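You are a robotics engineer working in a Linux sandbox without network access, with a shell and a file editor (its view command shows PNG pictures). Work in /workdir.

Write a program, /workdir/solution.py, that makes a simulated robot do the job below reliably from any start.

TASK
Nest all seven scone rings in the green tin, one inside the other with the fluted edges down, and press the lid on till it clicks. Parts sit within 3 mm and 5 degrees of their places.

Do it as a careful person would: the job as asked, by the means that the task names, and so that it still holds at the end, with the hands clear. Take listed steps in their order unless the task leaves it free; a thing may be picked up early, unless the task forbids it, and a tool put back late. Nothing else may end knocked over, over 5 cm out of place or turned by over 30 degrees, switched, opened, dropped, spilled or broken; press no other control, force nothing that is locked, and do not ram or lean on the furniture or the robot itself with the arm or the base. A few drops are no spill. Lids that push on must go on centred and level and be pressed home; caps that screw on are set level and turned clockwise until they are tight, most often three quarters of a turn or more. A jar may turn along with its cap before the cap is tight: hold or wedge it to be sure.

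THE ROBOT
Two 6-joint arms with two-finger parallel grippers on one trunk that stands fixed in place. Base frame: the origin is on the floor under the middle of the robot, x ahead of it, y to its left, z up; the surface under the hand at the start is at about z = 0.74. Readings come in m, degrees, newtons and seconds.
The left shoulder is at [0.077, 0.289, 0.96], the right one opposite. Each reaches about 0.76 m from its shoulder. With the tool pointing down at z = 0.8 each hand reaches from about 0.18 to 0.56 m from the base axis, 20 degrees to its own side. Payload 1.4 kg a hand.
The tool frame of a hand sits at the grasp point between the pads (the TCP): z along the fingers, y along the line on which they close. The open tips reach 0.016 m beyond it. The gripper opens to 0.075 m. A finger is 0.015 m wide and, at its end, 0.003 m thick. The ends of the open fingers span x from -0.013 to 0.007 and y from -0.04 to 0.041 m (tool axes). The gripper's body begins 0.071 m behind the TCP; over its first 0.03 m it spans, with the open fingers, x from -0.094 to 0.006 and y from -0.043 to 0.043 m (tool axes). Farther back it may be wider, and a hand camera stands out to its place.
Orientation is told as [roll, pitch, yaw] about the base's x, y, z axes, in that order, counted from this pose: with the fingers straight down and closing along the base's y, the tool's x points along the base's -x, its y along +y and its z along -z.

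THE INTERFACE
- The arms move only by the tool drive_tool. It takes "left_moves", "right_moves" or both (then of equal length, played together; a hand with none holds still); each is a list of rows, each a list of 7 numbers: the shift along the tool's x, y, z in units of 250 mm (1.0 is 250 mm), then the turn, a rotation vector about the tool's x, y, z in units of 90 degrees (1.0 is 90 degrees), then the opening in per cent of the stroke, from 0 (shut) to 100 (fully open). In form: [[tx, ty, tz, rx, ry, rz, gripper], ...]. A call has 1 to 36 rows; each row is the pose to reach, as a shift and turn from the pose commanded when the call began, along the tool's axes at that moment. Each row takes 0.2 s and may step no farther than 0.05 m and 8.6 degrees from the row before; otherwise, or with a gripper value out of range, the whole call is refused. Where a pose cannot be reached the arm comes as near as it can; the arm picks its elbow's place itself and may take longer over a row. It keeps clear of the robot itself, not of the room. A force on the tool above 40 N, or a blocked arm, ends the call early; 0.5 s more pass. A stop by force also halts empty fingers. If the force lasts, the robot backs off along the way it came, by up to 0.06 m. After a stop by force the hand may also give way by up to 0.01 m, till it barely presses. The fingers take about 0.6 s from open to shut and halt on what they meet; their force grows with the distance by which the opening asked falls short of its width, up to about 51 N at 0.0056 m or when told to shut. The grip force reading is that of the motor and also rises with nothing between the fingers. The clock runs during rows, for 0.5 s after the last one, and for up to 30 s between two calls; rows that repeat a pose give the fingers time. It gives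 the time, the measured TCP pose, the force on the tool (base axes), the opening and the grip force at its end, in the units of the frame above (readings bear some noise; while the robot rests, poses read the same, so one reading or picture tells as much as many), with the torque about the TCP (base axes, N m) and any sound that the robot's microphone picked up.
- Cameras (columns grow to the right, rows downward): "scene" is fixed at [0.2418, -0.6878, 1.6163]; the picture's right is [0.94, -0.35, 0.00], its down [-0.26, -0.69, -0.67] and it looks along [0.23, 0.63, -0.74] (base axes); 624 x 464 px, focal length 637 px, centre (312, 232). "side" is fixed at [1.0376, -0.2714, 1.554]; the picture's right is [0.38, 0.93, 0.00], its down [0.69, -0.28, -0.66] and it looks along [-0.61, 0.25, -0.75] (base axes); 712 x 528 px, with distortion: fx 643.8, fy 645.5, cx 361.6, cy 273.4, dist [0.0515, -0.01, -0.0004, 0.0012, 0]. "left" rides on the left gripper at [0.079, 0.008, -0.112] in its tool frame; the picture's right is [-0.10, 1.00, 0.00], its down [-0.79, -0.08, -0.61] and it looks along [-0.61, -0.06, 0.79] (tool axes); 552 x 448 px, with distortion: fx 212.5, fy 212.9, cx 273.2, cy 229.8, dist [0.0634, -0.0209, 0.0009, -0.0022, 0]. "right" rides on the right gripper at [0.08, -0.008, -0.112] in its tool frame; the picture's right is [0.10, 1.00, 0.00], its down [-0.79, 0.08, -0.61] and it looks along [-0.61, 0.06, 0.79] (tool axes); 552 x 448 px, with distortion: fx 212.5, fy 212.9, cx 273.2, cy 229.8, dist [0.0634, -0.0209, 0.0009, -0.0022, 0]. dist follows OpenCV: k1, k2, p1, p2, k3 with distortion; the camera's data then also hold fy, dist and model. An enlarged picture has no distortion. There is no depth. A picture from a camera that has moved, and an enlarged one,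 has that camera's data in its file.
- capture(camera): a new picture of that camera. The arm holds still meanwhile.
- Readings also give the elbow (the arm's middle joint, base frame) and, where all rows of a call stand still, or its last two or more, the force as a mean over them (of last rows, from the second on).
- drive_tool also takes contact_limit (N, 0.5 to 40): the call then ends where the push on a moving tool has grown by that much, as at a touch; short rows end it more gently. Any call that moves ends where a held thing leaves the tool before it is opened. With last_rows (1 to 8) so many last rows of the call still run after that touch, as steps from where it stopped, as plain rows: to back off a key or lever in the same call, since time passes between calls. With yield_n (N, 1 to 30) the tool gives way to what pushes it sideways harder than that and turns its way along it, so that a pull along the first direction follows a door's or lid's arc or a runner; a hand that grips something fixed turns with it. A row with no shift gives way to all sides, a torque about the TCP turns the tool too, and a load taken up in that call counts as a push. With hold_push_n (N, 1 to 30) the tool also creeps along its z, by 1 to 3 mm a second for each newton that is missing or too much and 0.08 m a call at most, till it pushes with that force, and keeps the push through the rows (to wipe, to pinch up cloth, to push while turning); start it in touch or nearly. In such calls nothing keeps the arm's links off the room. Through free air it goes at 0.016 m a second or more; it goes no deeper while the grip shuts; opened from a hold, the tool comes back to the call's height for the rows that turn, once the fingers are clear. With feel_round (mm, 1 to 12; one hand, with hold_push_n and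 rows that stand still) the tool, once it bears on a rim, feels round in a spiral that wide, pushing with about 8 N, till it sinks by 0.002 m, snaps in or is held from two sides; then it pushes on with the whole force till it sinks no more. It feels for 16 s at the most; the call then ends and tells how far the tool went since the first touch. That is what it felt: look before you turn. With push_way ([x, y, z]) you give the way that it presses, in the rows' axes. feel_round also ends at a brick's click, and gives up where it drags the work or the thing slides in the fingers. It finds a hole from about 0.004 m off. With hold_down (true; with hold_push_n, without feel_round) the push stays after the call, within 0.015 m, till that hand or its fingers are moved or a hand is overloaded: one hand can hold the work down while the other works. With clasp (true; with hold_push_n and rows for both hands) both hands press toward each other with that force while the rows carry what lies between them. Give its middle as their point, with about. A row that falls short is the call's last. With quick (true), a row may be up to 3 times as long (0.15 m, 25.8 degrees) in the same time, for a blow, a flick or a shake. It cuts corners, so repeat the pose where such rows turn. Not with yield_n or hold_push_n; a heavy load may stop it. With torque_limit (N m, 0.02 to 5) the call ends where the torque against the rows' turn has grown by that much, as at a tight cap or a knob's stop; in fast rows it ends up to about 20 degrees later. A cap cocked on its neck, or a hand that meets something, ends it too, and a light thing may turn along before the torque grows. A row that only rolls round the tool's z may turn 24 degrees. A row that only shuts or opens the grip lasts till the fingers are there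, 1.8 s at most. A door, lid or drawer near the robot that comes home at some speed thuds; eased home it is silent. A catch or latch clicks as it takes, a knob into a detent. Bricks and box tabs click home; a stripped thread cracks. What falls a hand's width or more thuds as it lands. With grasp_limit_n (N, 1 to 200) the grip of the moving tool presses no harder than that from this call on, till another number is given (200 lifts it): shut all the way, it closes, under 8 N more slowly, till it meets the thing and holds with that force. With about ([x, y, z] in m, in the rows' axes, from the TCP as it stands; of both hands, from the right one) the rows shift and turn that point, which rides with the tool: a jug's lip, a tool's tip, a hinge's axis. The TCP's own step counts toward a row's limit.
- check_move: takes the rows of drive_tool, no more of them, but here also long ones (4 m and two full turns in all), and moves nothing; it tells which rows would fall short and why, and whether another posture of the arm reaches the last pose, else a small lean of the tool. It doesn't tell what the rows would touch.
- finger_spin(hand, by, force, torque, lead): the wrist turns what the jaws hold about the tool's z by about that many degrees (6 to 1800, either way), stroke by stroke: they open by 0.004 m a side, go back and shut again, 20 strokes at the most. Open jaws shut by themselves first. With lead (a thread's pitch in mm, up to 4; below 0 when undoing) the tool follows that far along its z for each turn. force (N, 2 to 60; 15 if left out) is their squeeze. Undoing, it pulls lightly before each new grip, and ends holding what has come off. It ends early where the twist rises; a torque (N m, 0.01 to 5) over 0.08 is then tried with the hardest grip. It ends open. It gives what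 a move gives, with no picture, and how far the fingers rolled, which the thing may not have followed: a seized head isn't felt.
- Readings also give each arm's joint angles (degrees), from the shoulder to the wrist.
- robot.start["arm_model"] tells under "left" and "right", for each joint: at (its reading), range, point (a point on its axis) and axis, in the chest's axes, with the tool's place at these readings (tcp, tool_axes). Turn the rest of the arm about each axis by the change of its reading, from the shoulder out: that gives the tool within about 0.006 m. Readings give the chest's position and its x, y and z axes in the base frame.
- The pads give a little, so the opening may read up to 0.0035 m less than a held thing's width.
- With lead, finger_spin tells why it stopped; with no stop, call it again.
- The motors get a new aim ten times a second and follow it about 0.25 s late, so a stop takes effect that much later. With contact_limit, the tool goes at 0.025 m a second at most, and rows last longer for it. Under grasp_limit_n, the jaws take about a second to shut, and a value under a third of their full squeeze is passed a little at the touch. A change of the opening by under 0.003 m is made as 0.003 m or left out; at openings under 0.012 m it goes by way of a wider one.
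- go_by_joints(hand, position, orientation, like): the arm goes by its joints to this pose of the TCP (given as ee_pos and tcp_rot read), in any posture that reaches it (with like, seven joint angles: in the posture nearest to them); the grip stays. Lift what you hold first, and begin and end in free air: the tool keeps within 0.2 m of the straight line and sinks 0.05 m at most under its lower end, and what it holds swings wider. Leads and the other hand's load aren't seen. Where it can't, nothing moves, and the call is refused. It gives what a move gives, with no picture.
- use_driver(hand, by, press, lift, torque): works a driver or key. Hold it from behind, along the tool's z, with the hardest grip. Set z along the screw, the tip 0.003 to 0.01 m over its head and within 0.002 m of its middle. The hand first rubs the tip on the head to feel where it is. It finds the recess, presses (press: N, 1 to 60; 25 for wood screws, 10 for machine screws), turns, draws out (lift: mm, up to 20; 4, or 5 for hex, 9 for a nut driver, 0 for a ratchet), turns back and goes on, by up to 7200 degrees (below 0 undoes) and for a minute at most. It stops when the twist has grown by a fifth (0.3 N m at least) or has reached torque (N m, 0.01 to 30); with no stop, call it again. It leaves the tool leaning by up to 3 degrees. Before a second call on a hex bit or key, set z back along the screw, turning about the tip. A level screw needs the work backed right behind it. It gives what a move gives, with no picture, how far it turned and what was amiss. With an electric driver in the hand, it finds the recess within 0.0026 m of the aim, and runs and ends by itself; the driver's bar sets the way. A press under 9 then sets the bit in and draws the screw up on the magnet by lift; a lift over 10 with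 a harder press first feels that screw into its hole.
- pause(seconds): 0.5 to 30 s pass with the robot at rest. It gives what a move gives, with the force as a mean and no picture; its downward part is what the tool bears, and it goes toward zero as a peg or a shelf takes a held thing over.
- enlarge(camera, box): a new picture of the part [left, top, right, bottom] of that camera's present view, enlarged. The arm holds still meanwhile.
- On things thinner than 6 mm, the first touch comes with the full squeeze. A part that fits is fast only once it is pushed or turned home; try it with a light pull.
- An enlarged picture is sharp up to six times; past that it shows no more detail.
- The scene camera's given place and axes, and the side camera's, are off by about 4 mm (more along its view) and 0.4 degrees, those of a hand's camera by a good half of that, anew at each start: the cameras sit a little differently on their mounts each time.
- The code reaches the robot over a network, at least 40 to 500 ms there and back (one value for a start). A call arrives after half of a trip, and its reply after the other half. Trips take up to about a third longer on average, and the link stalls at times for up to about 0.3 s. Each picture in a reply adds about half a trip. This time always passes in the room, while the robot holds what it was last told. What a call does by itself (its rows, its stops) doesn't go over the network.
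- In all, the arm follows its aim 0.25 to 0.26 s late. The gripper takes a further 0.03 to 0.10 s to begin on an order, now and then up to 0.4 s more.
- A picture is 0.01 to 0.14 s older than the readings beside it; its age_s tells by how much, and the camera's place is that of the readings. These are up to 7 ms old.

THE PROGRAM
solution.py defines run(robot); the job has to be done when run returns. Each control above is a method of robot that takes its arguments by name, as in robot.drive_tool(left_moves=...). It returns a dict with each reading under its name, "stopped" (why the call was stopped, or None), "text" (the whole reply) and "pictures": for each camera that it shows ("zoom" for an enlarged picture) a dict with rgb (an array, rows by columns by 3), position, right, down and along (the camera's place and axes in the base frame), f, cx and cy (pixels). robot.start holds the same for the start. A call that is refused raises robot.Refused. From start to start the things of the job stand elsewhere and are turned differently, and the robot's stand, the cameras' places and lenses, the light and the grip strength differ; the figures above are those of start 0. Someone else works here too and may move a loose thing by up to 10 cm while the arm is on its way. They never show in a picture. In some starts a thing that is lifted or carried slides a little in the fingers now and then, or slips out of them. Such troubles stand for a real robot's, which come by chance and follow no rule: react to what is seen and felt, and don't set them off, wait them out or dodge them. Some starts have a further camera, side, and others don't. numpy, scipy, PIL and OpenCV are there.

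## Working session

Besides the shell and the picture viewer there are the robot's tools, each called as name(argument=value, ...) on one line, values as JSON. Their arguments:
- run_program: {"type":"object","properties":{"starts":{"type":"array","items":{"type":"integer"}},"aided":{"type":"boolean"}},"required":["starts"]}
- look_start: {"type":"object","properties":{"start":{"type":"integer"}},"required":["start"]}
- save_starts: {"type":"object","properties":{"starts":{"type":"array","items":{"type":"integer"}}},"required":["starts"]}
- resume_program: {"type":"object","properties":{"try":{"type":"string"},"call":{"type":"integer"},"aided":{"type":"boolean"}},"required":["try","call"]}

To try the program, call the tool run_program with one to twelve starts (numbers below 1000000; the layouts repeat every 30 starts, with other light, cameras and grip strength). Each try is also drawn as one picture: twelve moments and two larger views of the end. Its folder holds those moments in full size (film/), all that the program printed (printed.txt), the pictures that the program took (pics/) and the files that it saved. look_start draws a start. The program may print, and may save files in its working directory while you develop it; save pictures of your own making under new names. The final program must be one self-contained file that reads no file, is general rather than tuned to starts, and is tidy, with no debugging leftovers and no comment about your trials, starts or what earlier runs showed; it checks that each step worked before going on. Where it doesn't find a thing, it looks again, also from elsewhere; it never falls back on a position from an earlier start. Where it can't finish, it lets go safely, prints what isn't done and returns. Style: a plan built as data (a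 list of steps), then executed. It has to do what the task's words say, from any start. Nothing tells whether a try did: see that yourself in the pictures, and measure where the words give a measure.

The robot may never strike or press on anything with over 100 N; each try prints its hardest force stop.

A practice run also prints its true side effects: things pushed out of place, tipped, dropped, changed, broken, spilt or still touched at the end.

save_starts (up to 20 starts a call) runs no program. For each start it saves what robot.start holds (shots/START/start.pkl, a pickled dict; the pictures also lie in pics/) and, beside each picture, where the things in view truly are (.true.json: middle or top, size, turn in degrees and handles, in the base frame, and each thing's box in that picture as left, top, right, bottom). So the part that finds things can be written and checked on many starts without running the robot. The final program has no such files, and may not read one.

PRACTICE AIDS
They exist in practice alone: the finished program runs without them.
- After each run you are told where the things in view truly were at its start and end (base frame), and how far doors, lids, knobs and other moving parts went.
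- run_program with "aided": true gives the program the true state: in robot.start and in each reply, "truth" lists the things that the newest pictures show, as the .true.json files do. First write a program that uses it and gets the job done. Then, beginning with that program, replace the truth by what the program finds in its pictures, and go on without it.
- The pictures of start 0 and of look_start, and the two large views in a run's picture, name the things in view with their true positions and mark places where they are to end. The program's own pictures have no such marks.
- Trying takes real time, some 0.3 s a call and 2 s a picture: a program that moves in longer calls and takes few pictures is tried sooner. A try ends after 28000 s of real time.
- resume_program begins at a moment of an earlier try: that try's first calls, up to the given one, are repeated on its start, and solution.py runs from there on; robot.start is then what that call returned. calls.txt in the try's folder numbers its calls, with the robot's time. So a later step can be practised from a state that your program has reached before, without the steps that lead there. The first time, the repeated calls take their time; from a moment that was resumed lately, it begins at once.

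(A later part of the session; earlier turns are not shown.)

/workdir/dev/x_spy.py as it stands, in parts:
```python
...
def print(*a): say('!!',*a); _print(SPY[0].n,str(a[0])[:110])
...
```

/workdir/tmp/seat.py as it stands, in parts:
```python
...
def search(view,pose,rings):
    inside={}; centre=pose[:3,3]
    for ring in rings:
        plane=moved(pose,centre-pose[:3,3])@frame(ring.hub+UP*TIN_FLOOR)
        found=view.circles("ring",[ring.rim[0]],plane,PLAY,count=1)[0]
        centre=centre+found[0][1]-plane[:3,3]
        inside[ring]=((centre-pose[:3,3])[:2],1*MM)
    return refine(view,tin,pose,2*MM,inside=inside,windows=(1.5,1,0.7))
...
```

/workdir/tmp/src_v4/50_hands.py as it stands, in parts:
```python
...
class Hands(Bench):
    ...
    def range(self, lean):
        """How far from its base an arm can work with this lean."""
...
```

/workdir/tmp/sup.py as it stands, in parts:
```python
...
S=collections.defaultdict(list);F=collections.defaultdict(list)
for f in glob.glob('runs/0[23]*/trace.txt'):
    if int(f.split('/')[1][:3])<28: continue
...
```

run_program(starts=[183,184,185,186,187,188,189,190,191,192,193,194], aided=true)

```text
start 183: the program ran to its end; ended at 841 s after 915 calls; force stops 0; side effects: none; picture: runs/039_start183/film.png
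truly, at the start (base frame, m): green ring tin middle [0.463, -0.109, 0.76], turned -158.0 degrees; fluted scone ring middle [0.344, -0.244, 0.756], turned 14.0 degrees; fluted scone ring middle [0.383, 0.044, 0.756], turned -3.0 degrees; fluted scone ring middle [0.244, -0.193, 0.756], turned -87.0 degrees; fluted scone ring middle [0.3, 0.042, 0.756], turned 40.0 degrees; fluted scone ring middle [0.596, -0.168, 0.756], turned 139.0 degrees; fluted scone ring middle [0.575, 0.15, 0.756], turned -73.0 degrees; fluted scone ring middle [0.527, -0.302, 0.756], turned -89.0 degrees; green tin lid middle [0.577, 0.311, 0.757], turned -161.0 degrees; black pivot nut middle [0.421, -0.682, 0.797], turned -90.0 degrees; spare oven door middle [0.497, -0.573, 0.78], turned -90.0 degrees; brass keeper nut middle [0.389, -0.732, 0.8], turned -90.0 degrees; latch keeper middle [0.421, -0.732, 0.784], turned -90.0 degrees; brass keeper nut middle [0.453, -0.732, 0.8], turned -90.0 degrees; new latch middle [0.421, -0.738, 0.799], turned -90.0 degrees
truly, at the end (base frame, m): green ring tin middle [0.464, -0.109, 0.76], turned -158.0 degrees; fluted scone ring middle [0.464, -0.11, 0.76], turned 30.0 degrees; fluted scone ring middle [0.464, -0.109, 0.76], turned -24.0 degrees; fluted scone ring middle [0.464, -0.109, 0.76], turned -113.0 degrees; fluted scone ring middle [0.463, -0.109, 0.76], turned 10.0 degrees; fluted scone ring middle [0.464, -0.11, 0.76], turned 151.0 degrees; fluted scone ring middle [0.463, -0.11, 0.76], turned -129.0 degrees; fluted scone ring middle [0.465, -0.11, 0.76], turned -62.0 degrees; green tin lid middle [0.446, -0.043, 0.779], turned 148.0 degrees; black pivot nut middle [0.421, -0.682, 0.797], turned -90.0 degrees; spare oven door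 middle [0.497, -0.573, 0.78], turned -90.0 degrees; brass keeper nut middle [0.389, -0.732, 0.8], turned -90.0 degrees; latch keeper middle [0.421, -0.732, 0.784], turned -90.0 degrees; brass keeper nut middle [0.453, -0.732, 0.8], turned -90.0 degrees; new latch middle [0.421, -0.738, 0.799], turned -90.0 degrees
477 Could not press the lid on: dropped.
570 Could not press the lid on: the lid is nowhere to be seen.
656 Could not press the lid on: the lid is nowhere to be seen.
742 Could not press the lid on: the lid is nowhere to be seen.
828 Could not press the lid on: the lid is nowhere to be seen.
914 Could not press the lid on: the lid is nowhere to be seen.
915 Not done: press the lid on; take the hands clear.

start 184: the program ran to its end; ended at 898 s after 615 calls; force stops 0; side effects: none; picture: runs/039_start184/film.png
truly, at the start (base frame, m): green ring tin middle [0.73, 0.188, 0.76], turned -153.0 degrees; fluted scone ring middle [0.318, 0.161, 0.756], turned 145.0 degrees; fluted scone ring middle [0.505, 0.45, 0.756], turned 55.0 degrees; fluted scone ring middle [0.564, 0.232, 0.756], turned 49.0 degrees; fluted scone ring middle [0.231, 0.33, 0.756], turned 50.0 degrees; fluted scone ring middle [0.381, 0.278, 0.756], turned 132.0 degrees; fluted scone ring middle [0.388, 0.463, 0.756], turned -151.0 degrees; fluted scone ring middle [0.553, 0.056, 0.756], turned -114.0 degrees; green tin lid middle [0.294, 0.557, 0.757], turned -148.0 degrees; leaflet middle [0.684, 0.495, 0.873], turned -45.0 degrees
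truly, at the end (base frame, m): green ring tin middle [0.477, 0.161, 0.76], turned -163.0 degrees; fluted scone ring middle [0.476, 0.16, 0.76], turned 154.0 degrees; fluted scone ring middle [0.477, 0.161, 0.76], turned 16.0 degrees; fluted scone ring middle [0.478, 0.161, 0.76], turned 37.0 degrees; fluted scone ring middle [0.478, 0.16, 0.76], turned 59.0 degrees; fluted scone ring middle [0.478, 0.16, 0.76], turned 115.0 degrees; fluted scone ring middle [0.478, 0.16, 0.76], turned 160.0 degrees; fluted scone ring middle [0.476, 0.161, 0.76], turned -106.0 degrees; green tin lid middle [0.477, 0.161, 0.788], turned 138.0 degrees
274 Could not nest the 60 mm ring: the left arm stopped short (out of reach).
482 Could not press the lid on: dropped.
542 Could not press the lid on: dropped.
615 All seven rings are nested in the tin and the lid has clicked on.

start 185: the program ran to its end; ended at 826 s after 650 calls; force stops 0; side effects: none; picture: runs/039_start185/film.png
truly, at the start (base frame, m): green ring tin middle [0.461, -0.045, 0.76], turned -4.0 degrees; fluted scone ring middle [0.334, -0.206, 0.756], turned -8.0 degrees; fluted scone ring middle [0.467, 0.059, 0.756], turned -141.0 degrees; fluted scone ring middle [0.52, -0.345, 0.756], turned -19.0 degrees; fluted scone ring middle [0.295, -0.086, 0.756], turned -49.0 degrees; fluted scone ring middle [0.603, -0.01, 0.756], turned 36.0 degrees; fluted scone ring middle [0.407, 0.245, 0.756], turned 158.0 degrees; fluted scone ring middle [0.512, -0.24, 0.756], turned 14.0 degrees; green tin lid middle [0.593, 0.292, 0.757], turned -175.0 degrees; spare oven door middle [0.497, -0.623, 0.78], turned -90.0 degrees; black pivot nut middle [0.421, -0.732, 0.797], turned -90.0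 degrees; brass keeper nut middle [0.389, -0.782, 0.8], turned -90.0 degrees; latch keeper middle [0.421, -0.782, 0.784], turned -90.0 degrees; brass keeper nut middle [0.453, -0.782, 0.8], turned -90.0 degrees; new latch middle [0.421, -0.787, 0.799], turned -90.0 degrees
truly, at the end (base frame, m): green ring tin middle [0.36, 0.028, 0.76], turned 10.0 degrees; fluted scone ring middle [0.361, 0.028, 0.76], turned 21.0 degrees; fluted scone ring middle [0.36, 0.028, 0.76], turned -153.0 degrees; fluted scone ring middle [0.36, 0.027, 0.76], turned 33.0 degrees; fluted scone ring middle [0.36, 0.028, 0.76], turned -33.0 degrees; fluted scone ring middle [0.36, 0.028, 0.76], turned 57.0 degrees; fluted scone ring middle [0.361, 0.027, 0.76], turned 122.0 degrees; fluted scone ring middle [0.361, 0.027, 0.76], turned 57.0 degrees; green tin lid middle [0.36, 0.028, 0.788], turned 134.0 degrees; spare oven door middle [0.497, -0.623, 0.78], turned -90.0 degrees; black pivot nut middle [0.421, -0.732, 0.797], turned -90.0 degrees; brass keeper nut middle [0.389, -0.782, 0.8], turned -90.0 degrees
493 Could not press the lid on: dropped.
569 Could not press the lid on: dropped.
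650 All seven rings are nested in the tin and the lid has clicked on.

start 186: the program ran to its end; ended at 756 s after 612 calls; force stops 0; side effects: none; picture: runs/039_start186/film.png
truly, at the start (base frame, m): green ring tin middle [0.298, 0.147, 0.76], turned -92.0 degrees; fluted scone ring middle [0.422, 0.209, 0.756], turned -135.0 degrees; fluted scone ring middle [0.298, 0.467, 0.756], turned 118.0 degrees; fluted scone ring middle [0.482, 0.096, 0.756], turned 40.0 degrees; fluted scone ring middle [0.537, 0.247, 0.756], turned -148.0 degrees; fluted scone ring middle [0.433, 0.337, 0.756], turned 133.0 degrees; fluted scone ring middle [0.468, 0.457, 0.756], turned -35.0 degrees; fluted scone ring middle [0.685, 0.2, 0.756], turned -47.0 degrees; green tin lid middle [0.295, 0.627, 0.757], turned 130.0 degrees
truly, at the end (base frame, m): green ring tin middle [0.295, 0.148, 0.76], turned -92.0 degrees; fluted scone ring middle [0.296, 0.148, 0.76], turned -155.0 degrees; fluted scone ring middle [0.296, 0.148, 0.76], turned 45.0 degrees; fluted scone ring middle [0.295, 0.148, 0.76], turned 33.0 degrees; fluted scone ring middle [0.295, 0.148, 0.76], turned -177.0 degrees; fluted scone ring middle [0.295, 0.148, 0.76], turned 92.0 degrees; fluted scone ring middle [0.296, 0.148, 0.76], turned -83.0 degrees; fluted scone ring middle [0.296, 0.148, 0.76], turned -71.0 degrees; green tin lid middle [0.295, 0.148, 0.788], turned 75.0 degrees
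164 Could not nest the 80 mm ring: the 80 mm ring is no longer where it was.
482 Could not press the lid on: dropped.
535 Could not press the lid on: dropped.
612 All seven rings are nested in the tin and the lid has clicked on.

start 187: the program ran to its end; ended at 1119 s after 1027 calls; force stops 0; side effects: none; picture: runs/039_start187/film.png
truly, at the start (base frame, m): green ring tin middle [0.527, -0.07, 0.76], turned -89.0 degrees; fluted scone ring middle [0.475, 0.132, 0.756], turned -145.0 degrees; fluted scone ring middle [0.485, 0.233, 0.756], turned -128.0 degrees; fluted scone ring middle [0.546, -0.192, 0.756], turned 162.0 degrees; fluted scone ring middle [0.266, 0.005, 0.756], turned 171.0 degrees; fluted scone ring middle [0.386, 0.02, 0.756], turned -49.0 degrees; fluted scone ring middle [0.638, -0.061, 0.756], turned -93.0 degrees; fluted scone ring middle [0.321, -0.211, 0.756], turned 128.0 degrees; green tin lid middle [0.351, 0.244, 0.757], turned 92.0 degrees
truly, at the end (base frame, m): green ring tin middle [0.339, -0.073, 0.76], turned -76.0 degrees; fluted scone ring middle [0.338, -0.074, 0.76], turned 164.0 degrees; fluted scone ring middle [0.339, -0.074, 0.76], turned 167.0 degrees; fluted scone ring middle [0.338, -0.074, 0.76], turned -172.0 degrees; fluted scone ring middle [0.34, -0.073, 0.76], turned 154.0 degrees; fluted scone ring middle [0.339, -0.074, 0.76], turned -53.0 degrees; fluted scone ring middle [0.34, -0.073, 0.76], turned -80.0 degrees; fluted scone ring middle [0.338, -0.074, 0.76], turned 145.0 degrees; green tin lid middle [0.344, -0.052, 0.793], turned 50.0 degrees; spare oven door middle [0.497, -0.623, 0.78], turned -90.0 degrees; black pivot nut middle [0.421, -0.732, 0.797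], turned -90.0 degrees; brass keeper nut middle [0.389, -0.782, 0.8], turned -90.0 degrees
419 Could not nest the 40 mm ring: the 40 mm ring is no longer where it was.
437 Could not nest the 40 mm ring: the 40 mm ring is no longer where it was.
500 Could not nest the 30 mm ring: the 30 mm ring is no longer where it was.
512 Could not nest the 30 mm ring: the 30 mm ring is no longer where it was.
613 Could not press the lid on: dropped.
702 Could not press the lid on: the lid is nowhere to be seen.
783 Could not press the lid on: the lid is nowhere to be seen.
864 Could not press the lid on: the lid is nowhere to be seen.
945 Could not press the lid on: the lid is nowhere to be seen.
1026 Could not press the lid on: the lid is nowhere to be seen.
1027 Not done: press the lid on; take the hands clear.

start 188: the program ran to its end; ended at 728 s after 645 calls; force stops 0; side effects: none; picture: runs/039_start188/film.png
truly, at the start (base frame, m): green ring tin middle [0.592, 0.326, 0.76], turned -145.0 degrees; fluted scone ring middle [0.387, 0.265, 0.756], turned -157.0 degrees; fluted scone ring middle [0.469, 0.463, 0.756], turned 75.0 degrees; fluted scone ring middle [0.538, 0.12, 0.756], turned 99.0 degrees; fluted scone ring middle [0.274, 0.268, 0.756], turned -150.0 degrees; fluted scone ring middle [0.621, 0.196, 0.756], turned 50.0 degrees; fluted scone ring middle [0.396, 0.582, 0.756], turned 155.0 degrees; fluted scone ring middle [0.752, 0.112, 0.756], turned 45.0 degrees; green tin lid middle [0.292, 0.468, 0.757], turned 161.0 degrees
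truly, at the end (base frame, m): green ring tin middle [0.517, 0.3, 0.76], turned -144.0 degrees; fluted scone ring middle [0.519, 0.301, 0.76], turned -147.0 degrees; fluted scone ring middle [0.518, 0.3, 0.76], turned 58.0 degrees; fluted scone ring middle [0.518, 0.301, 0.76], turned 122.0 degrees; fluted scone ring middle [0.517, 0.3, 0.76], turned -119.0 degrees; fluted scone ring middle [0.518, 0.301, 0.76], turned 65.0 degrees; fluted scone ring middle [0.518, 0.3, 0.76], turned 117.0 degrees; fluted scone ring middle [0.517, 0.3, 0.76], turned 60.0 degrees; green tin lid middle [0.517, 0.3, 0.788], turned 146.0 degrees
502 Could not press the lid on: dropped.
539 Could not press the lid on: something is in the left hand's way.
573 Could not press the lid on: dropped.
645 All seven rings are nested in the tin and the lid has clicked on.

start 189: the program ran to its end; ended at 766 s after 695 calls; force stops 0; side effects: none; picture: runs/039_start189/film.png
truly, at the start (base frame, m): green ring tin middle [0.503, 0.075, 0.76], turned 0.0 degrees; fluted scone ring middle [0.5, -0.013, 0.756], turned 80.0 degrees; fluted scone ring middle [0.351, -0.119, 0.756], turned -34.0 degrees; fluted scone ring middle [0.368, -0.224, 0.756], turned 32.0 degrees; fluted scone ring middle [0.579, -0.029, 0.756], turned -167.0 degrees; fluted scone ring middle [0.245, -0.066, 0.756], turned -115.0 degrees; fluted scone ring middle [0.339, 0.227, 0.756], turned -97.0 degrees; fluted scone ring middle [0.599, -0.208, 0.756], turned 29.0 degrees; green tin lid middle [0.629, 0.339, 0.757], turned -70.0 degrees; black pivot nut middle [0.421, -0.632, 0.797], turned -90.0 degrees; spare oven door middle [0.497, -0.523, 0.78], turned -90.0 degrees; brass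 keeper nut middle [0.389, -0.682, 0.8], turned -90.0 degrees; latch keeper middle [0.421, -0.682, 0.784], turned -90.0 degrees; brass keeper nut middle [0.453, -0.682, 0.8], turned -90.0 degrees; new latch middle [0.421, -0.687, 0.799], turned -90.0 degrees
truly, at the end (base frame, m): green ring tin middle [0.386, 0.009, 0.76], turned -16.0 degrees; fluted scone ring middle [0.385, 0.009, 0.76], turned 90.0 degrees; fluted scone ring middle [0.386, 0.008, 0.76], turned -21.0 degrees; fluted scone ring middle [0.386, 0.008, 0.76], turned 62.0 degrees; fluted scone ring middle [0.387, 0.009, 0.76], turned -151.0 degrees; fluted scone ring middle [0.386, 0.01, 0.76], turned -94.0 degrees; fluted scone ring middle [0.386, 0.008, 0.76], turned -125.0 degrees; fluted scone ring middle [0.386, 0.009, 0.76], turned 65.0 degrees; green tin lid middle [0.386, 0.009, 0.788], turned -29.0 degrees; black pivot nut middle [0.421, -0.632, 0.797], turned -90.0 degrees; spare oven door middle [0.497, -0.523, 0.78], turned -90.0 degrees; brass keeper nut middle [0.389, -0.682, 0.8], turned -90.0 degrees; latch keeper middle [0.421, -0.682, 0.784], turned -90.0 degrees; new latch middle [0.421, -0.687, 0.799], turned -90.0 degrees; brass keeper nut middle [0.453, -0.682, 0.8], turned -90.0 degrees
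542 Could not press the lid on: dropped.
597 Could not press the lid on: dropped.
695 All seven rings are nested in the tin and the lid has clicked on.

start 190: the program ran to its end; ended at 756 s after 653 calls; force stops 0; side effects: none; picture: runs/039_start190/film.png
truly, at the start (base frame, m): green ring tin middle [0.48, -0.116, 0.76], turned -50.0 degrees; fluted scone ring middle [0.46, 0.148, 0.756], turned 120.0 degrees; fluted scone ring middle [0.309, -0.079, 0.756], turned 54.0 degrees; fluted scone ring middle [0.609, -0.194, 0.756], turned -133.0 degrees; fluted scone ring middle [0.611, -0.064, 0.756], turned -75.0 degrees; fluted scone ring middle [0.413, -0.325, 0.756], turned -119.0 degrees; fluted scone ring middle [0.487, 0.049, 0.756], turned -70.0 degrees; fluted scone ring middle [0.607, -0.334, 0.756], turned -132.0 degrees; green tin lid middle [0.571, 0.292, 0.757], turned 109.0 degrees
truly, at the end (base frame, m): green ring tin middle [0.363, 0.022, 0.76], turned -28.0 degrees; fluted scone ring middle [0.364, 0.022, 0.76], turned 98.0 degrees; fluted scone ring middle [0.363, 0.022, 0.76], turned 68.0 degrees; fluted scone ring middle [0.363, 0.022, 0.76], turned -96.0 degrees; fluted scone ring middle [0.362, 0.02, 0.76], turned -51.0 degrees; fluted scone ring middle [0.363, 0.021, 0.76], turned -67.0 degrees; fluted scone ring middle [0.364, 0.021, 0.76], turned -82.0 degrees; fluted scone ring middle [0.364, 0.021, 0.76], turned -81.0 degrees; green tin lid middle [0.363, 0.022, 0.788], turned 176.0 degrees; spare oven door middle [0.497, -0.623, 0.78], turned -90.0 degrees; black pivot nut middle [0.421, -0.732, 0.797], turned -90.0 degrees; brass keeper nut middle [0.389, -0.782, 0.8], turned -90.0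 degrees
504 Could not press the lid on: dropped.
542 Could not press the lid on: the lid is no longer where it was.
576 Could not press the lid on: dropped.
653 All seven rings are nested in the tin and the lid has clicked on.

start 191: the program ran to its end; ended at 854 s after 858 calls; force stops 0; side effects: none; picture: runs/039_start191/film.png
truly, at the start (base frame, m): green ring tin middle [0.307, -0.12, 0.76], turned 18.0 degrees; fluted scone ring middle [0.39, 0.11, 0.756], turned 25.0 degrees; fluted scone ring middle [0.561, -0.055, 0.756], turned 149.0 degrees; fluted scone ring middle [0.481, -0.099, 0.756], turned 58.0 degrees; fluted scone ring middle [0.369, 0.19, 0.756], turned 24.0 degrees; fluted scone ring middle [0.466, -0.203, 0.756], turned 169.0 degrees; fluted scone ring middle [0.496, 0.082, 0.756], turned 19.0 degrees; fluted scone ring middle [0.547, -0.343, 0.756], turned 174.0 degrees; green tin lid middle [0.552, 0.255, 0.757], turned 98.0 degrees; spare oven door middle [0.497, -0.623, 0.78], turned -90.0 degrees; black pivot nut middle [0.421, -0.732, 0.797], turned -90.0 degrees; brass keeper nut middle [0.389, -0.782, 0.8], turned -90.0 degrees; latch keeper middle [0.421, -0.782, 0.784], turned -90.0 degrees; brass keeper nut middle [0.453, -0.782, 0.8], turned -90.0 degrees; new latch middle [0.421, -0.787, 0.799], turned -90.0 degrees
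truly, at the end (base frame, m): green ring tin middle [0.369, -0.041, 0.76], turned 22.0 degrees; fluted scone ring middle [0.369, -0.04, 0.76], turned 8.0 degrees; fluted scone ring middle [0.368, -0.042, 0.76], turned 163.0 degrees; fluted scone ring middle [0.369, -0.042, 0.76], turned 72.0 degrees; fluted scone ring middle [0.369, -0.041, 0.76], turned -4.0 degrees; fluted scone ring middle [0.369, -0.042, 0.76], turned -164.0 degrees; fluted scone ring middle [0.369, -0.04, 0.76], turned -4.0 degrees; fluted scone ring middle [0.369, -0.042, 0.76], turned -140.0 degrees; green tin lid middle [0.377, 0.027, 0.779], turned 100.0 degrees; spare oven door middle [0.497, -0.623, 0.78], turned -90.0 degrees
488 Could not press the lid on: dropped.
528 Could not press the lid on: the lid is no longer where it was.
562 Could not press the lid on: dropped.
665 Could not press the lid on: the lid is nowhere to be seen.
762 Could not press the lid on: the lid is nowhere to be seen.
857 Could not press the lid on: the lid is nowhere to be seen.
858 Not done: press the lid on; take the hands clear.

start 192: the program ran to its end; ended at 679 s after 637 calls; force stops 0; side effects: none; picture: runs/039_start192/film.png
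truly, at the start (base frame, m): green ring tin middle [0.432, 0.346, 0.76], turned 36.0 degrees; fluted scone ring middle [0.489, 0.055, 0.756], turned -13.0 degrees; fluted scone ring middle [0.203, 0.425, 0.756], turned 168.0 degrees; fluted scone ring middle [0.576, 0.045, 0.756], turned 70.0 degrees; fluted scone ring middle [0.239, 0.239, 0.756], turned -166.0 degrees; fluted scone ring middle [0.486, 0.219, 0.756], turned -28.0 degrees; fluted scone ring middle [0.342, 0.168, 0.756], turned -146.0 degrees; fluted scone ring middle [0.664, 0.153, 0.756], turned -167.0 degrees; green tin lid middle [0.316, 0.49, 0.757], turned -107.0 degrees; leaflet middle [0.63, 0.452, 0.873], turned -43.0 degrees
truly, at the end (base frame, m): green ring tin middle [0.434, 0.347, 0.76], turned 36.0 degrees; fluted scone ring middle [0.434, 0.347, 0.76], turned 23.0 degrees; fluted scone ring middle [0.434, 0.348, 0.76], turned 135.0 degrees; fluted scone ring middle [0.433, 0.347, 0.76], turned 102.0 degrees; fluted scone ring middle [0.434, 0.347, 0.76], turned -101.0 degrees; fluted scone ring middle [0.433, 0.348, 0.76], turned -12.0 degrees; fluted scone ring middle [0.433, 0.347, 0.76], turned -115.0 degrees; fluted scone ring middle [0.433, 0.347, 0.76], turned -148.0 degrees; green tin lid middle [0.434, 0.347, 0.788], turned -140.0 degrees; leaflet middle [0.63, 0.452, 0.873], turned -43.0 degrees
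505 Could not press the lid on: dropped.
556 Could not press the lid on: dropped.
637 All seven rings are nested in the tin and the lid has clicked on.

start 193: the program ran to its end; ended at 995 s after 1068 calls; force stops 0; side effects: none; picture: runs/039_start193/film.png
truly, at the start (base frame, m): green ring tin middle [0.372, -0.196, 0.76], turned -89.0 degrees; fluted scone ring middle [0.517, 0.159, 0.756], turned -168.0 degrees; fluted scone ring middle [0.31, -0.005, 0.756], turned -125.0 degrees; fluted scone ring middle [0.503, -0.108, 0.756], turned -65.0 degrees; fluted scone ring middle [0.414, 0.188, 0.756], turned 108.0 degrees; fluted scone ring middle [0.481, 0.061, 0.756], turned -142.0 degrees; fluted scone ring middle [0.617, 0.093, 0.756], turned 102.0 degrees; fluted scone ring middle [0.56, -0.214, 0.756], turned 15.0 degrees; green tin lid middle [0.428, 0.326, 0.757], turned -120.0 degrees
truly, at the end (base frame, m): green ring tin middle [0.373, -0.196, 0.76], turned -88.0 degrees; fluted scone ring middle [0.373, -0.197, 0.76], turned 147.0 degrees; fluted scone ring middle [0.372, -0.197, 0.76], turned -158.0 degrees; fluted scone ring middle [0.371, -0.197, 0.76], turned -72.0 degrees; fluted scone ring middle [0.373, -0.197, 0.76], turned 59.0 degrees; fluted scone ring middle [0.373, -0.196, 0.76], turned -166.0 degrees; fluted scone ring middle [0.373, -0.196, 0.76], turned 60.0 degrees; fluted scone ring middle [0.372, -0.196, 0.76], turned 26.0 degrees; green tin lid middle [0.37, -0.167, 0.792], turned 177.0 degrees; black pivot nut middle [0.421, -0.632, 0.797], turned -90.0 degrees; spare oven door middle [0.497, -0.523, 0.78], turned -90.0 degrees; brass keeper nut middle [0.389, -0.682, 0.8], turned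 -90.0 degrees; latch keeper middle [0.421, -0.682, 0.784], turned -90.0 degrees; brass keeper nut middle [0.453, -0.682, 0.8], turned -90.0 degrees; new latch middle [0.421, -0.688, 0.799], turned -90.0 degrees
600 Could not press the lid on: dropped.
700 Could not press the lid on: the lid is nowhere to be seen.
791 Could not press the lid on: the lid is nowhere to be seen.
885 Could not press the lid on: the lid is nowhere to be seen.
976 Could not press the lid on: the lid is nowhere to be seen.
1067 Could not press the lid on: the lid is nowhere to be seen.
1068 Not done: press the lid on; take the hands clear.

start 194: the program ran to its end; ended at 931 s after 973 calls; force stops 0; side effects: none; picture: runs/039_start194/film.png
truly, at the start (base frame, m): green ring tin middle [0.577, -0.123, 0.76], turned 19.0 degrees; fluted scone ring middle [0.431, -0.156, 0.756], turned 60.0 degrees; fluted scone ring middle [0.486, -0.002, 0.756], turned -67.0 degrees; fluted scone ring middle [0.317, -0.052, 0.756], turned -79.0 degrees; fluted scone ring middle [0.352, 0.033, 0.756], turned -24.0 degrees; fluted scone ring middle [0.527, -0.265, 0.756], turned -55.0 degrees; fluted scone ring middle [0.369, 0.234, 0.756], turned 155.0 degrees; fluted scone ring middle [0.324, -0.28, 0.756], turned -93.0 degrees; green tin lid middle [0.653, 0.226, 0.757], turned -90.0 degrees
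truly, at the end (base frame, m): green ring tin middle [0.421, -0.065, 0.76], turned 35.0 degrees; fluted scone ring middle [0.421, -0.066, 0.76], turned 72.0 degrees; fluted scone ring middle [0.421, -0.065, 0.76], turned -69.0 degrees; fluted scone ring middle [0.422, -0.065, 0.76], turned -90.0 degrees; fluted scone ring middle [0.421, -0.065, 0.76], turned -41.0 degrees; fluted scone ring middle [0.421, -0.065, 0.76], turned -24.0 degrees; fluted scone ring middle [0.422, -0.065, 0.76], turned 111.0 degrees; fluted scone ring middle [0.421, -0.065, 0.76], turned -61.0 degrees; green tin lid middle [0.42, -0.014, 0.788], turned -130.0 degrees; spare oven door middle [0.497, -0.623, 0.78], turned -90.0 degrees; black pivot nut middle [0.421, -0.732, 0.797], turned -90.0 degrees; brass keeper nut middle [0.389, -0.782, 0.8], turned -90.0 degrees
556 Could not press the lid on: dropped.
644 Could not press the lid on: the lid is nowhere to be seen.
725 Could not press the lid on: the lid is nowhere to be seen.
806 Could not press the lid on: the lid is nowhere to be seen.
889 Could not press the lid on: the lid is nowhere to be seen.
972 Could not press the lid on: the lid is nowhere to be seen.
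973 Not done: press the lid on; take the hands clear.
```

```bash
cd /workdir && grep -E -B2 'FALLEN lid' runs/039_*/trace.txt | sed 's#runs/039_start##; s#/trace.txt##' | cut -c1-170 | grep -v '^--'; grep -E 'DROP' runs/039_*/trace.txt | sed 's#runs/039_start##; s#/trace.txt##' | tr '\n' ';'
```

```text
183-483   sight fallen_pose lid sup 0.30 d [ 14.4 -15.3  -4.9] z 25.1 tilt [-5.9 24. ] vs true [-2.3  1.5]
183-483   sight fallen_pose lid sup 0.30 d [ 15.1 -15.1  -6. ] z 24.0 tilt [-6.4 23.8] vs true [-1.5  1.7]
183:483 FALLEN lid true tilt 27 z 23 none
184-488   sight fallen_pose lid sup 0.40 d [-6.2 19.6 -7.2] z 22.8 tilt [-7.4 23.3] vs true [  4.9 -13.9]
184-488   sight fallen_pose lid sup 0.39 d [-6.2 19.6 -7. ] z 23.0 tilt [-6.9 23. ] vs true [  4.9 -13.9]
184:488 FALLEN lid true tilt 28 z 24 found tilt 25 z 22 err [ 2.5 -8.  -3.1]
184-548   sight fallen_pose lid sup 0.46 d [ 2.   6.5 -6.9] z 23.1 tilt [15.3 20.6] vs true [ -5.3 -10.6]
184-548   sight fallen_pose lid sup 0.46 d [ 2.2  6.4 -7.2] z 22.8 tilt [15.3 20.6] vs true [ -5.1 -10.7]
184:548 FALLEN lid true tilt 27 z 23 found tilt 26 z 23 err [-0.7 -4.8 -1.4]
185-499   sight fallen_pose lid sup 0.40 d [-0.7 -9.  -7.4] z 22.6 tilt [14.4 19. ] vs true [-5.1 -2.7]
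185-499   sight fallen_pose lid sup 0.40 d [-0.8 -9.  -7.2] z 22.8 tilt [14.4 18.8] vs true [-5.2 -2.6]
185:499 FALLEN lid true tilt 25 z 22 found tilt 25 z 24 err [-1.2  3.9  0.8]
185-575   sight fallen_pose lid sup 0.46 d [30.7  0.7 -4.7] z 25.3 tilt [25.9  1.5] vs true [-7.6  1.1]
185-575   sight fallen_pose lid sup 0.46 d [30.6  0.8 -4.4] z 25.6 tilt [26.   1.5] vs true [-7.8  1.2]
185:575 FALLEN lid true tilt 27 z 24 found tilt 26 z 23 err [ 0.2  1.4 -2.1]
186-488   sight fallen_pose lid sup 0.40 d [-1.4  0.7 -6.1] z 23.9 tilt [-0.4 27.7] vs true [-1.2 -9.4]
186-488   sight fallen_pose lid sup 0.40 d [-1.3  0.1 -7. ] z 23.0 tilt [-16.5   3.1] vs true [-1.2 -9.9]
186:488 FALLEN lid true tilt 27 z 23 found tilt 28 z 24 err [-1.9 -2.3 -0.8]
186-541   sight fallen_pose lid sup 0.49 d [30.8  1.3 -5.4] z 24.6 tilt [24.6  4.5] vs true [-9.2 -7. ]
186-541   sight fallen_pose lid sup 0.49 d [30.9  1.2 -5.5] z 24.5 tilt [24.7  4.3] vs true [-9.1 -7. ]
186:541 FALLEN lid true tilt 26 z 23 found tilt 26 z 25 err [-2.1 -5.7  0.5]
187-620   sight fallen_pose lid sup 0.29 d [-7.2 -0.7  8.7] z 38.7 tilt [2.2 8.6] vs true [ 9.9 17.6]
187-620   sight fallen_pose lid sup 0.29 d [-7.  -0.5  8.4] z 38.4 tilt [2.  8.4] vs true [10.1 17.8]
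187:620 FALLEN lid true tilt 11 z 37 none
188-508   sight fallen_pose lid sup 0.45 d [ 92.7 -69.7 -22.9] z 7.1 tilt [-0.   0.7] vs true [107.2 -73.4]
188-508   sight fallen_pose lid sup 0.41 d [-13.2   7.8 -32. ] z -2.0 tilt [1.9 0.6] vs true [1.3 4. ]
188:508 FALLEN lid true tilt 0 z 1 found tilt 1 z 7 err [107.2 -73.2   6.6]
188-579   sight fallen_pose lid sup 0.33 d [-15.6   9.4  -7.2] z 22.8 tilt [-31.   -3.5] vs true [9.9 2. ]
188-579   sight fallen_pose lid sup 0.33 d [-16.2   9.4  -6.3] z 23.7 tilt [-30.1  -6.4] vs true [9.3 1.9]
188:579 FALLEN lid true tilt 26 z 23 found tilt 27 z 23 err [ 3.6  6.5 -1.2]
189-548   sight fallen_pose lid sup 0.44 d [ -9.5 -11.9  -5.6] z 24.4 tilt [11.9 22.5] vs true [ 1.5 -8.1]
189-548   sight fallen_pose lid sup 0.43 d [ -9.3 -12.   -6.1] z 23.9 tilt [11.7 22.7] vs true [ 1.8 -8.3]
189:548 FALLEN lid true tilt 26 z 23 found tilt 26 z 24 err [ 5.  -1.6  0.2]
189-603   sight fallen_pose lid sup 0.39 d [-3.2 -8.3 -4.2] z 25.8 tilt [ 7.8 26.1] vs true [ 3.2 -7.7]
189-603   sight fallen_pose lid sup 0.40 d [-3.2 -8.5 -4.3] z 25.7 tilt [ 7.6 25.8] vs true [ 3.1 -7.9]
189:603 FALLEN lid true tilt 28 z 24 found tilt 28 z 26 err [ 5.3 -0.4  0.3]
190-510   sight fallen_pose lid sup 0.38 d [ 7.5 15.5 -5.4] z 24.6 tilt [15.  21.9] vs true [-3.1 -1.6]
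190-510   sight fallen_pose lid sup 0.38 d [ 8.  14.8 -6.6] z 23.4 tilt [14.5 21.7] vs true [-2.6 -2.2]
190:510 FALLEN lid true tilt 27 z 24 found tilt 27 z 23 err [ 1.6  4.  -1.9]
190-582   sight fallen_pose lid sup 0.51 d [3.4 3.2 6.8] z 36.8 tilt [2.5 7.6] vs true [0.8 1. ]
190-582   sight fallen_pose lid sup 0.51 d [3.4 3.2 6.9] z 36.9 tilt [2.7 7.6] vs true [0.8 1. ]
190:582 FALLEN lid true tilt 8 z 37 found tilt 8 z 37 err [1.6 3.2 0.1]
191-494   sight fallen_pose lid sup 0.39 d [ -2.1 -13.2  -4.8] z 25.2 tilt [13.5 22.6] vs true [-3.9  0.3]
191-494   sight fallen_pose lid sup 0.38 d [ -2.1 -13.3  -4.7] z 25.3 tilt [13.7 22.2] vs true [-3.8  0.2]
191:494 FALLEN lid true tilt 27 z 23 found tilt 27 z 25 err [0.1 6.6 1. ]
191-568   sight fallen_pose lid sup 0.33 d [-1.1  2.8 -3.1] z 26.9 tilt [ 4.2 25.6] vs true [-2.4 -2. ]
191-568   sight fallen_pose lid sup 0.33 d [-1.5  3.6 -1.6] z 28.4 tilt [ 5.8 25.3] vs true [-2.7 -1.1]
191:568 FALLEN lid true tilt 27 z 23 none
192-511   sight fallen_pose lid sup 0.37 d [-19.2  21.8  -6.6] z 23.4 tilt [-16.2  18.8] vs true [11.8 -3.9]
192-511   sight fallen_pose lid sup 0.36 d [-18.7  21.7  -7. ] z 23.0 tilt [-15.7  18.3] vs true [12.3 -4. ]
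192:511 FALLEN lid true tilt 27 z 23 found tilt 25 z 23 err [ 6.9  0.9 -1. ]
192-562   sight fallen_pose lid sup 0.56 d [ -9.7 -18.1  -6.8] z 23.2 tilt [-11.3 -23.1] vs true [9.3 6.4]
192-562   sight fallen_pose lid sup 0.56 d [ -9.7 -18.1  -6.8] z 23.2 tilt [-11.3 -23.1] vs true [9.2 6.4]
192:562 FALLEN lid true tilt 26 z 23 found tilt 27 z 23 err [ 5.9 -0.2 -0.9]
193-606   sight fallen_pose lid sup 0.35 d [2.  2.6 4.6] z 34.6 tilt [-2.3 12.8] vs true [ 0.  -2.3]
193-606   sight fallen_pose lid sup 0.35 d [3.2 2.6 3.4] z 33.4 tilt [-2.5 11.7] vs true [ 1.2 -2.3]
193:606 FALLEN lid true tilt 12 z 36 none
194-562   sight fallen_pose lid sup 0.32 d [-3.2  6.   3. ] z 33.0 tilt [ 0.3 16.2] vs true [-7.7 -1.2]
194-562   sight fallen_pose lid sup 0.32 d [-3.2  6.1  2.9] z 32.9 tilt [ 0.2 16.1] vs true [-7.7 -1.1]
194:562 FALLEN lid true tilt 17 z 32 none
183:477 DROP lid at 78;184:482 DROP lid at 30;184:542 DROP lid at 57;185:493 DROP lid at 79;185:569 DROP lid at 33;186:482 DROP lid at 60;186:535 DROP lid at 38;187:613 DROP lid at 14;188:502 DROP lid at 99;188:573 DROP lid at 45;189:542 DROP lid at 77;189:597 DROP lid at 71;190:504 DROP lid at 50;190:576 DROP lid at 4;191:488 DROP lid at 77;191:562 DROP lid at 57;192:505 DROP lid at 33;192:556 DROP lid at 43;193:600 DROP lid at 23;194:556 DROP lid at 42;
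```

```bash
cd /workdir && awk '$1>=400 && $1<=530' runs/039_start187/trace.txt | grep -E 'follow|glance|!!|picked' | cut -c1-190
```

```text
413   sight follow 40 sup 0.48 d [0.6 2.6 1. ] z 1.0 tilt [-0.3 -0.3] vs true [-3.1 34.2]
415   sight follow 40 sup 0.48 d [-1.1  0.6  1.9] z 1.1 tilt [-0.4 -0.2] vs true [-3.1 34.4]
417   sight follow 40 sup 0.44 d [0.1 0.5 0.5] z 1.3 tilt [-0.2 -0.2] vs true [-3.1 34.3]
419   sight follow 40 sup 0.41 d [ 0.8 -0.  -0.4] z 0.5 tilt [-0.8  0.2] vs true [-2.5 33.7]
419 !! Could not nest the 40 mm ring: the 40 mm ring is no longer where it was.
426   sight glance 40 sup 0.52 d [ 0.2 -3.3 -0.2] z -0.2 tilt [-0.9 -0.3] vs true [-3.1 30.4]
429   sight follow 40 sup 0.49 d [-0.8  2.8  1.8] z 1.8 tilt [-0.3 -0. ] vs true [-3.1 33.1]
431   sight follow 40 sup 0.44 d [-0.7  1.4  0.9] z 1.7 tilt [-0.2 -0.3] vs true [-3.3 33.8]
433   sight follow 40 sup 0.45 d [-2.4  1.7  2.4] z 2.9 tilt [ 0.1 -0.4] vs true [-5.  34.5]
435   sight follow 40 sup 0.42 d [-0.4  1.3  1. ] z 2.1 tilt [-0.3 -0.2] vs true [-4.1 34.4]
437   sight follow 40 sup 0.41 d [-0.8  1.3  1.5] z 2.4 tilt [-0.3 -0.2] vs true [-4.  34.7]
437 !! Could not nest the 40 mm ring: the 40 mm ring is no longer where it was.
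444   sight glance 40 sup 0.50 d [ 0.1 -2.4 -0.2] z -0.2 tilt [-1.  -0.7] vs true [-3.1 31. ]
447   sight follow 40 sup 0.51 d [-1.2  2.5  1.9] z 1.9 tilt [-0.2 -0.4] vs true [-3.7 33.1]
449   sight follow 40 sup 0.47 d [-0.4  1.9  1.2] z 1.1 tilt [-0.4 -0.4] vs true [-3.  35.2]
451   sight follow 40 sup 0.49 d [0.3 0.1 0.5] z 2.0 tilt [-0.4 -0.3] vs true [-3.5 35. ]
453   sight follow 40 sup 0.47 d [-0.9 -0.1  1. ] z 1.6 tilt [-0.5  0.1] vs true [-3.4 34.5]
455   sight follow 40 sup 0.48 d [-0.3  0.3  1.1] z 2.1 tilt [-0.6 -0.1] vs true [-3.4 34.5]
458 picked 40 left lean 12 gap 38.1 grip_height 25.6 tilt [ 0.2 -0.1]
494   sight follow 30 sup 0.52 d [-2.2  1.1  1.8] z 1.8 tilt [-0.1 -0. ] vs true [ 4.4 32.7]
496   sight follow 30 sup 0.52 d [-0.   1.1  1.5] z 2.2 tilt [-0.2  0.2] vs true [ 4.8 33.3]
498   sight follow 30 sup 0.46 d [ 0.8  0.6 -0.5] z 1.4 tilt [-0.5  0.4] vs true [ 5.4 33.6]
500   sight follow 30 sup 0.43 d [-0.8  0.7  1.1] z 3.2 tilt [ 0.2 -0.4] vs true [ 3.4 34.2]
500 !! Could not nest the 30 mm ring: the 30 mm ring is no longer where it was.
507   sight glance 30 sup 0.51 d [-0.5 -3.2  0.3] z 0.3 tilt [-0.7 -0.1] vs true [ 3.7 30.3]
510   sight follow 30 sup 0.48 d [0.5 3.3 2.8] z 2.8 tilt [-0.2  0. ] vs true [ 4.8 33. ]
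512   sight follow 30 sup 0.41 d [ 1.2 -0.8 -2.6] z -0.6 tilt [-0.4  0.2] vs true [ 6.1 31.3]
512 !! Could not nest the 30 mm ring: the 30 mm ring is no longer where it was.
519   sight glance 30 sup 0.43 d [ 3.2 -1.6 -5.4] z -5.4 tilt [-1.8 -2.2] vs true [ 8.1 30.6]
522   sight follow 30 sup 0.48 d [-7.4  3.2  3.3] z 3.3 tilt [-0.2 -0.3] vs true [ 4.7 35. ]
524   sight follow 30 sup 0.52 d [-1.2 -0.   2.2] z 4.2 tilt [ 0.  -0.3] vs true [ 4.1 35. ]
526   sight follow 30 sup 0.47 d [-0.5 -0.2  0.7] z 3.3 tilt [-0.3 -0.1] vs true [ 4.6 34.2]
528   sight follow 30 sup 0.46 d [ 0.6 -0.4  0.1] z 3.5 tilt [-0.3 -0.2] vs true [ 4.4 33.3]
530   sight follow 30 sup 0.45 d [ 1.5 -0.3 -1.2] z 1.9 tilt [-0.6  0.3] vs true [ 6.  32.5]
```

```bash
cd /workdir && awk '$1>=500 && $1<=545' runs/039_start188/trace.txt | cut -c1-190 | head -40; cat > tmp/sup2.py <<'E'
import glob,re,numpy as np,collections
S=collections.defaultdict(list);F=collections.defaultdict(list)
for f in sorted(glob.glob('runs/0[23]*/trace.txt')):
    b=int(f.split('/')[1][:3])
    if b<28 or b in(37,38): continue
    ref={}
    for l in open(f):
        m=re.search(r'sight (glance|follow) (\w+) sup ([\d.-]+) d \[(.*?)\] z ([\d.-]+) tilt \[(.*?)\] vs true \[(.*?)\]',l)
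        if m:
            k=m[2];s=float(m[3]);e=np.array(m[7].split(),float)
            if np.isnan(e).any(): continue
            if m[1]=='follow':
                (S if s>.3 else F)[k].append((s,f.split('/')[1],l[:4].strip(),int(np.linalg.norm(e))))
for k in ['tin','lid']+[str(d) for d in range(90,20,-10)]:
    a=np.array([s for s,*_ in S[k]]); bar={'tin':.25,'lid':.22}.get(k) or .48-int(k)/600
    print(k,'bar %.2f'%bar,len(a),np.percentile(a,[0,1,3,10,50]).round(2),'under',(a<bar).sum())
    print('    low',[x for x in sorted(S[k])[:7]])
    print('    <.3',sorted(F[k])[::-1][:8])
E
python tmp/sup2.py
```

```text
502 DROP lid at 99
502 !! Could not press the lid on: dropped.
508   sight fallen_pose lid sup 0.45 d [ 92.7 -69.7 -22.9] z 7.1 tilt [-0.   0.7] vs true [107.2 -73.4]
508   sight fallen_pose lid sup 0.41 d [-13.2   7.8 -32. ] z -2.0 tilt [1.9 0.6] vs true [1.3 4. ]
508 FALLEN lid true tilt 0 z 1 found tilt 1 z 7 err [107.2 -73.2   6.6]
508 RETRIEVE lid left true rel tin [-89.  72.  -3.] tilt 0 cpu 4
510   sight glance tin sup 0.46 d [-3.5 -2.  -0.1] z -0.1 tilt [ 1.2 -0. ] vs true [3.2 5.7]
510   learn left [-0.7 -2.3  2.1 -3.4  0.2 -0.9]
512   sight spot_tin tin sup 0.47 d [3.3 0.8 3.9] z 3.9 tilt [ 0.9 -0. ] vs true [6.9 6.6]
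512   tin sup 0.46 90(0.77) 80(0.76) 70(0.77) 60(0.77) 50(0.77) 40(0.77) 30(0.68)
512   nudged 30 True 90:[-0.8 -0.7]/[-1. -1.] 80:[-0.5  0.1]/[0. 0.] 70:[-0.5  1. ]/[0. 1.] 60:[-1.3 -0.1]/[-1.  0.] 50:[0.5 0.3]/[1. 0.] 40:[ 0. -0.]/[0. 0.] 30:[0.7 0.7]/[1. 1.]
514   sight glance lid sup 0.34 d [-1.9  8.5  7. ] z 7.0 tilt [ 1.5 -4.2] vs true [105.4 -64.9]
514   learn left [-0.9 -2.4  2.3 -3.6 -0.1 -1. ]
517   sight follow lid sup 0.27 d [17.7  0.2 -9.1] z -9.1 tilt [ 0.2 -0.3] vs true [123.4 -65.1]
519   sight follow lid sup 0.29 d [11.6 -0.4 -6.3] z -15.5 tilt [-0.4 -0. ] vs true [135.  -65.6]
521   sight follow lid sup 0.30 d [ 0.7 -0.4  1.8] z -13.7 tilt [-0.5 -0. ] vs true [135.6 -66. ]
523   sight follow lid sup 0.29 d [-0.1 -0.8 -1.1] z -14.7 tilt [0.5 0.2] vs true [135.5 -66.7]
525   sight follow lid sup 0.29 d [ 0.3 -1.3 -0.4] z -15.1 tilt [ 0.5 -0. ] vs true [135.8 -68. ]
527   sight follow lid sup 0.29 d [ 1.5  0.7 -0.5] z -15.7 tilt [ 0.7 -0.2] vs true [137.3 -67.4]
529   sight follow lid sup 0.30 d [ 0.8 -2.   1. ] z -14.6 tilt [0.6 0.2] vs true [138.2 -69.3]
531   sight follow lid sup 0.29 d [ 6.3 -2.5  0.9] z -13.8 tilt [0.6 0.1] vs true [144.5 -71.9]
533   sight follow lid sup 0.29 d [0.1 0.3 0.3] z -13.5 tilt [ 0.7 -0.1] vs true [144.5 -71.6]
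535   sight follow lid sup 0.30 d [ 0.7 -0.2 -1.3] z -14.8 tilt [ 1.  -0.2] vs true [145.2 -71.8]
537   sight follow lid sup 0.29 d [ 1.1 -0.7  0.7] z -14.1 tilt [0.6 0.1] vs true [146.3 -72.5]
539   sight follow lid sup 0.29 d [ 8.2 -1.5  0.6] z -13.6 tilt [ 0.8 -0. ] vs true [154.5 -74. ]
539 !! Could not press the lid on: something is in the left hand's way.
542   sight glance tin sup 0.45 d [17.4 -4.3 -1.1] z -1.1 tilt [1.2 0.4] vs true [3.9 7.5]
542   learn left [-0.9 -2.4  2.4 -3.6 -0.1 -1. ]
544   sight spot_tin tin sup 0.47 d [ 4.  -0.6  4.1] z 4.1 tilt [0.8 0.3] vs true [8.  6.9]
544   tin sup 0.46 90(0.77) 80(0.76) 70(0.77) 60(0.76) 50(0.77) 40(0.78) 30(0.70)
544   nudged 30 True 90:[-1.2 -0.5]/[-1.  0.] 80:[ 0.1 -0. ]/[1. 0.] 70:[0.1 1.1]/[1. 1.] 60:[-1.7  0.1]/[-1.  0.] 50:[0.  0.5]/[0. 1.] 40:[-0.4  0.3]/[0. 1.] 30:[0.4 0.9]/[1. 1.]
tin bar 0.25 330 [0.38 0.4  0.41 0.43 0.49] under 0
    low [(0.38, '036_start175', '72', 3), (0.39, '031_start145', '84', 4), (0.39, '036_start181', '72', 7), (0.4, '029_start104', '84', 7), (0.4, '029_start137', '132', 3), (0.4, '039_start187', '78', 30), (0.41, '028_start90', '98', 8)]
    <.3 [(0.12, '029_start128', '74', 10), (0.07, '031_start145', '72', 107), (0.06, '034_start137', '97', 95), (0.05, '029_start137', '95', 49), (0.05, '029_start104', '72', 32), (0.05, '028_start97', '72', 58)]
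lid bar 0.22 814 [0.31 0.31 0.32 0.34 0.47] under 0
    low [(0.31, '028_start103', '486', 8), (0.31, '029_start104', '474', 10), (0.31, '029_start123', '466', 15), (0.31, '031_start109', '557', 1), (0.31, '034_start163', '712', 1), (0.31, '034_start163', '714', 2), (0.31, '034_start166', '513', 2)]
    <.3 [(0.3, '039_start193', '593', 9), (0.3, '039_start193', '591', 9), (0.3, '039_start193', '589', 8), (0.3, '039_start193', '587', 8), (0.3, '039_start188', '535', 161), (0.3, '039_start188', '529', 154), (0.3, '039_start188', '521', 150), (0.3, '034_start167', '713', 7)]
90 bar 0.33 587 [0.34 0.4  0.49 0.53 0.59] under 0
    low [(0.34, '033_start128', '111', 16), (0.35, '031_start128', '111', 16), (0.38, '031_start128', '113', 17), (0.39, '031_start128', '115', 16), (0.39, '033_start128', '113', 17), (0.39, '033_start128', '115', 17), (0.4, '036_start178', '73', 0)]
    <.3 [(0.14, '033_start118', '71', 36), (0.08, '034_start169', '72', 70), (0.08, '033_start154', '112', 44), (0.08, '031_start110', '72', 88), (0.07, '034_start165', '97', 89), (0.07, '034_start160', '97', 65), (0.07, '031_start125', '97', 89)]
80 bar 0.35 547 [0.42 0.47 0.49 0.53 0.6 ] under 0
    low [(0.42, '028_start99', '145', 5), (0.43, '028_start99', '147', 6), (0.44, '028_start99', '143', 5), (0.45, '028_start99', '149', 6), (0.45, '028_start99', '151', 5), (0.47, '034_start162', '165', 6), (0.47, '036_start171', '212', 5)]
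    <.3 [(0.1, '039_start186', '164', 70), (0.08, '031_start156', '164', 55), (0.07, '034_start168', '139', 54)]
70 bar 0.36 516 [0.4  0.44 0.47 0.52 0.6 ] under 0
    low [(0.4, '031_start128', '258', 16), (0.4, '033_start128', '229', 16), (0.41, '033_start128', '231', 16), (0.42, '031_start128', '256', 16), (0.43, '031_start128', '254', 16), (0.44, '031_start128', '252', 16), (0.44, '033_start128', '225', 15)]
    <.3 [(0.22, '031_start128', '271', 7), (0.09, '036_start176', '209', 30), (0.06, '028_start114', '210', 67)]
60 bar 0.38 490 [0.44 0.46 0.47 0.5  0.57] under 0
    low [(0.44, '031_start145', '284', 4), (0.45, '031_start145', '286', 4), (0.45, '031_start145', '288', 4), (0.45, '031_start145', '321', 4), (0.45, '031_start145', '325', 4), (0.46, '029_start137', '313', 9), (0.46, '029_start138', '292', 6)]
    <.3 [(0.08, '033_start137', '366', 81), (0.08, '031_start109', '300', 57)]
50 bar 0.40 506 [0.45 0.46 0.47 0.49 0.58] under 0
    low [(0.45, '028_start99', '297', 5), (0.45, '028_start99', '299', 5), (0.45, '029_start126', '309', 7), (0.46, '028_start99', '295', 5), (0.46, '031_start132', '333', 9), (0.46, '033_start128', '429', 13), (0.46, '036_start172', '369', 0)]
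    <.3 [(0.12, '034_start167', '420', 93)]
40 bar 0.41 463 [0.41 0.44 0.47 0.49 0.57] under 2
    low [(0.41, '039_start187', '419', 33), (0.41, '039_start187', '437', 34), (0.42, '039_start187', '435', 34), (0.44, '028_start97', '341', 9), (0.44, '028_start97', '343', 9), (0.44, '039_start187', '417', 34), (0.44, '039_start187', '431', 33)]
    <.3 [(0.07, '028_start87', '348', 89)]
30 bar 0.43 513 [0.41 0.44 0.45 0.48 0.56] under 1
    low [(0.41, '039_start187', '512', 31), (0.43, '039_start187', '500', 34), (0.44, '028_start102', '410', 11), (0.44, '028_start102', '412', 12), (0.44, '028_start124', '478', 8), (0.44, '028_start90', '411', 8), (0.44, '033_start128', '504', 10)]
    <.3 []
```

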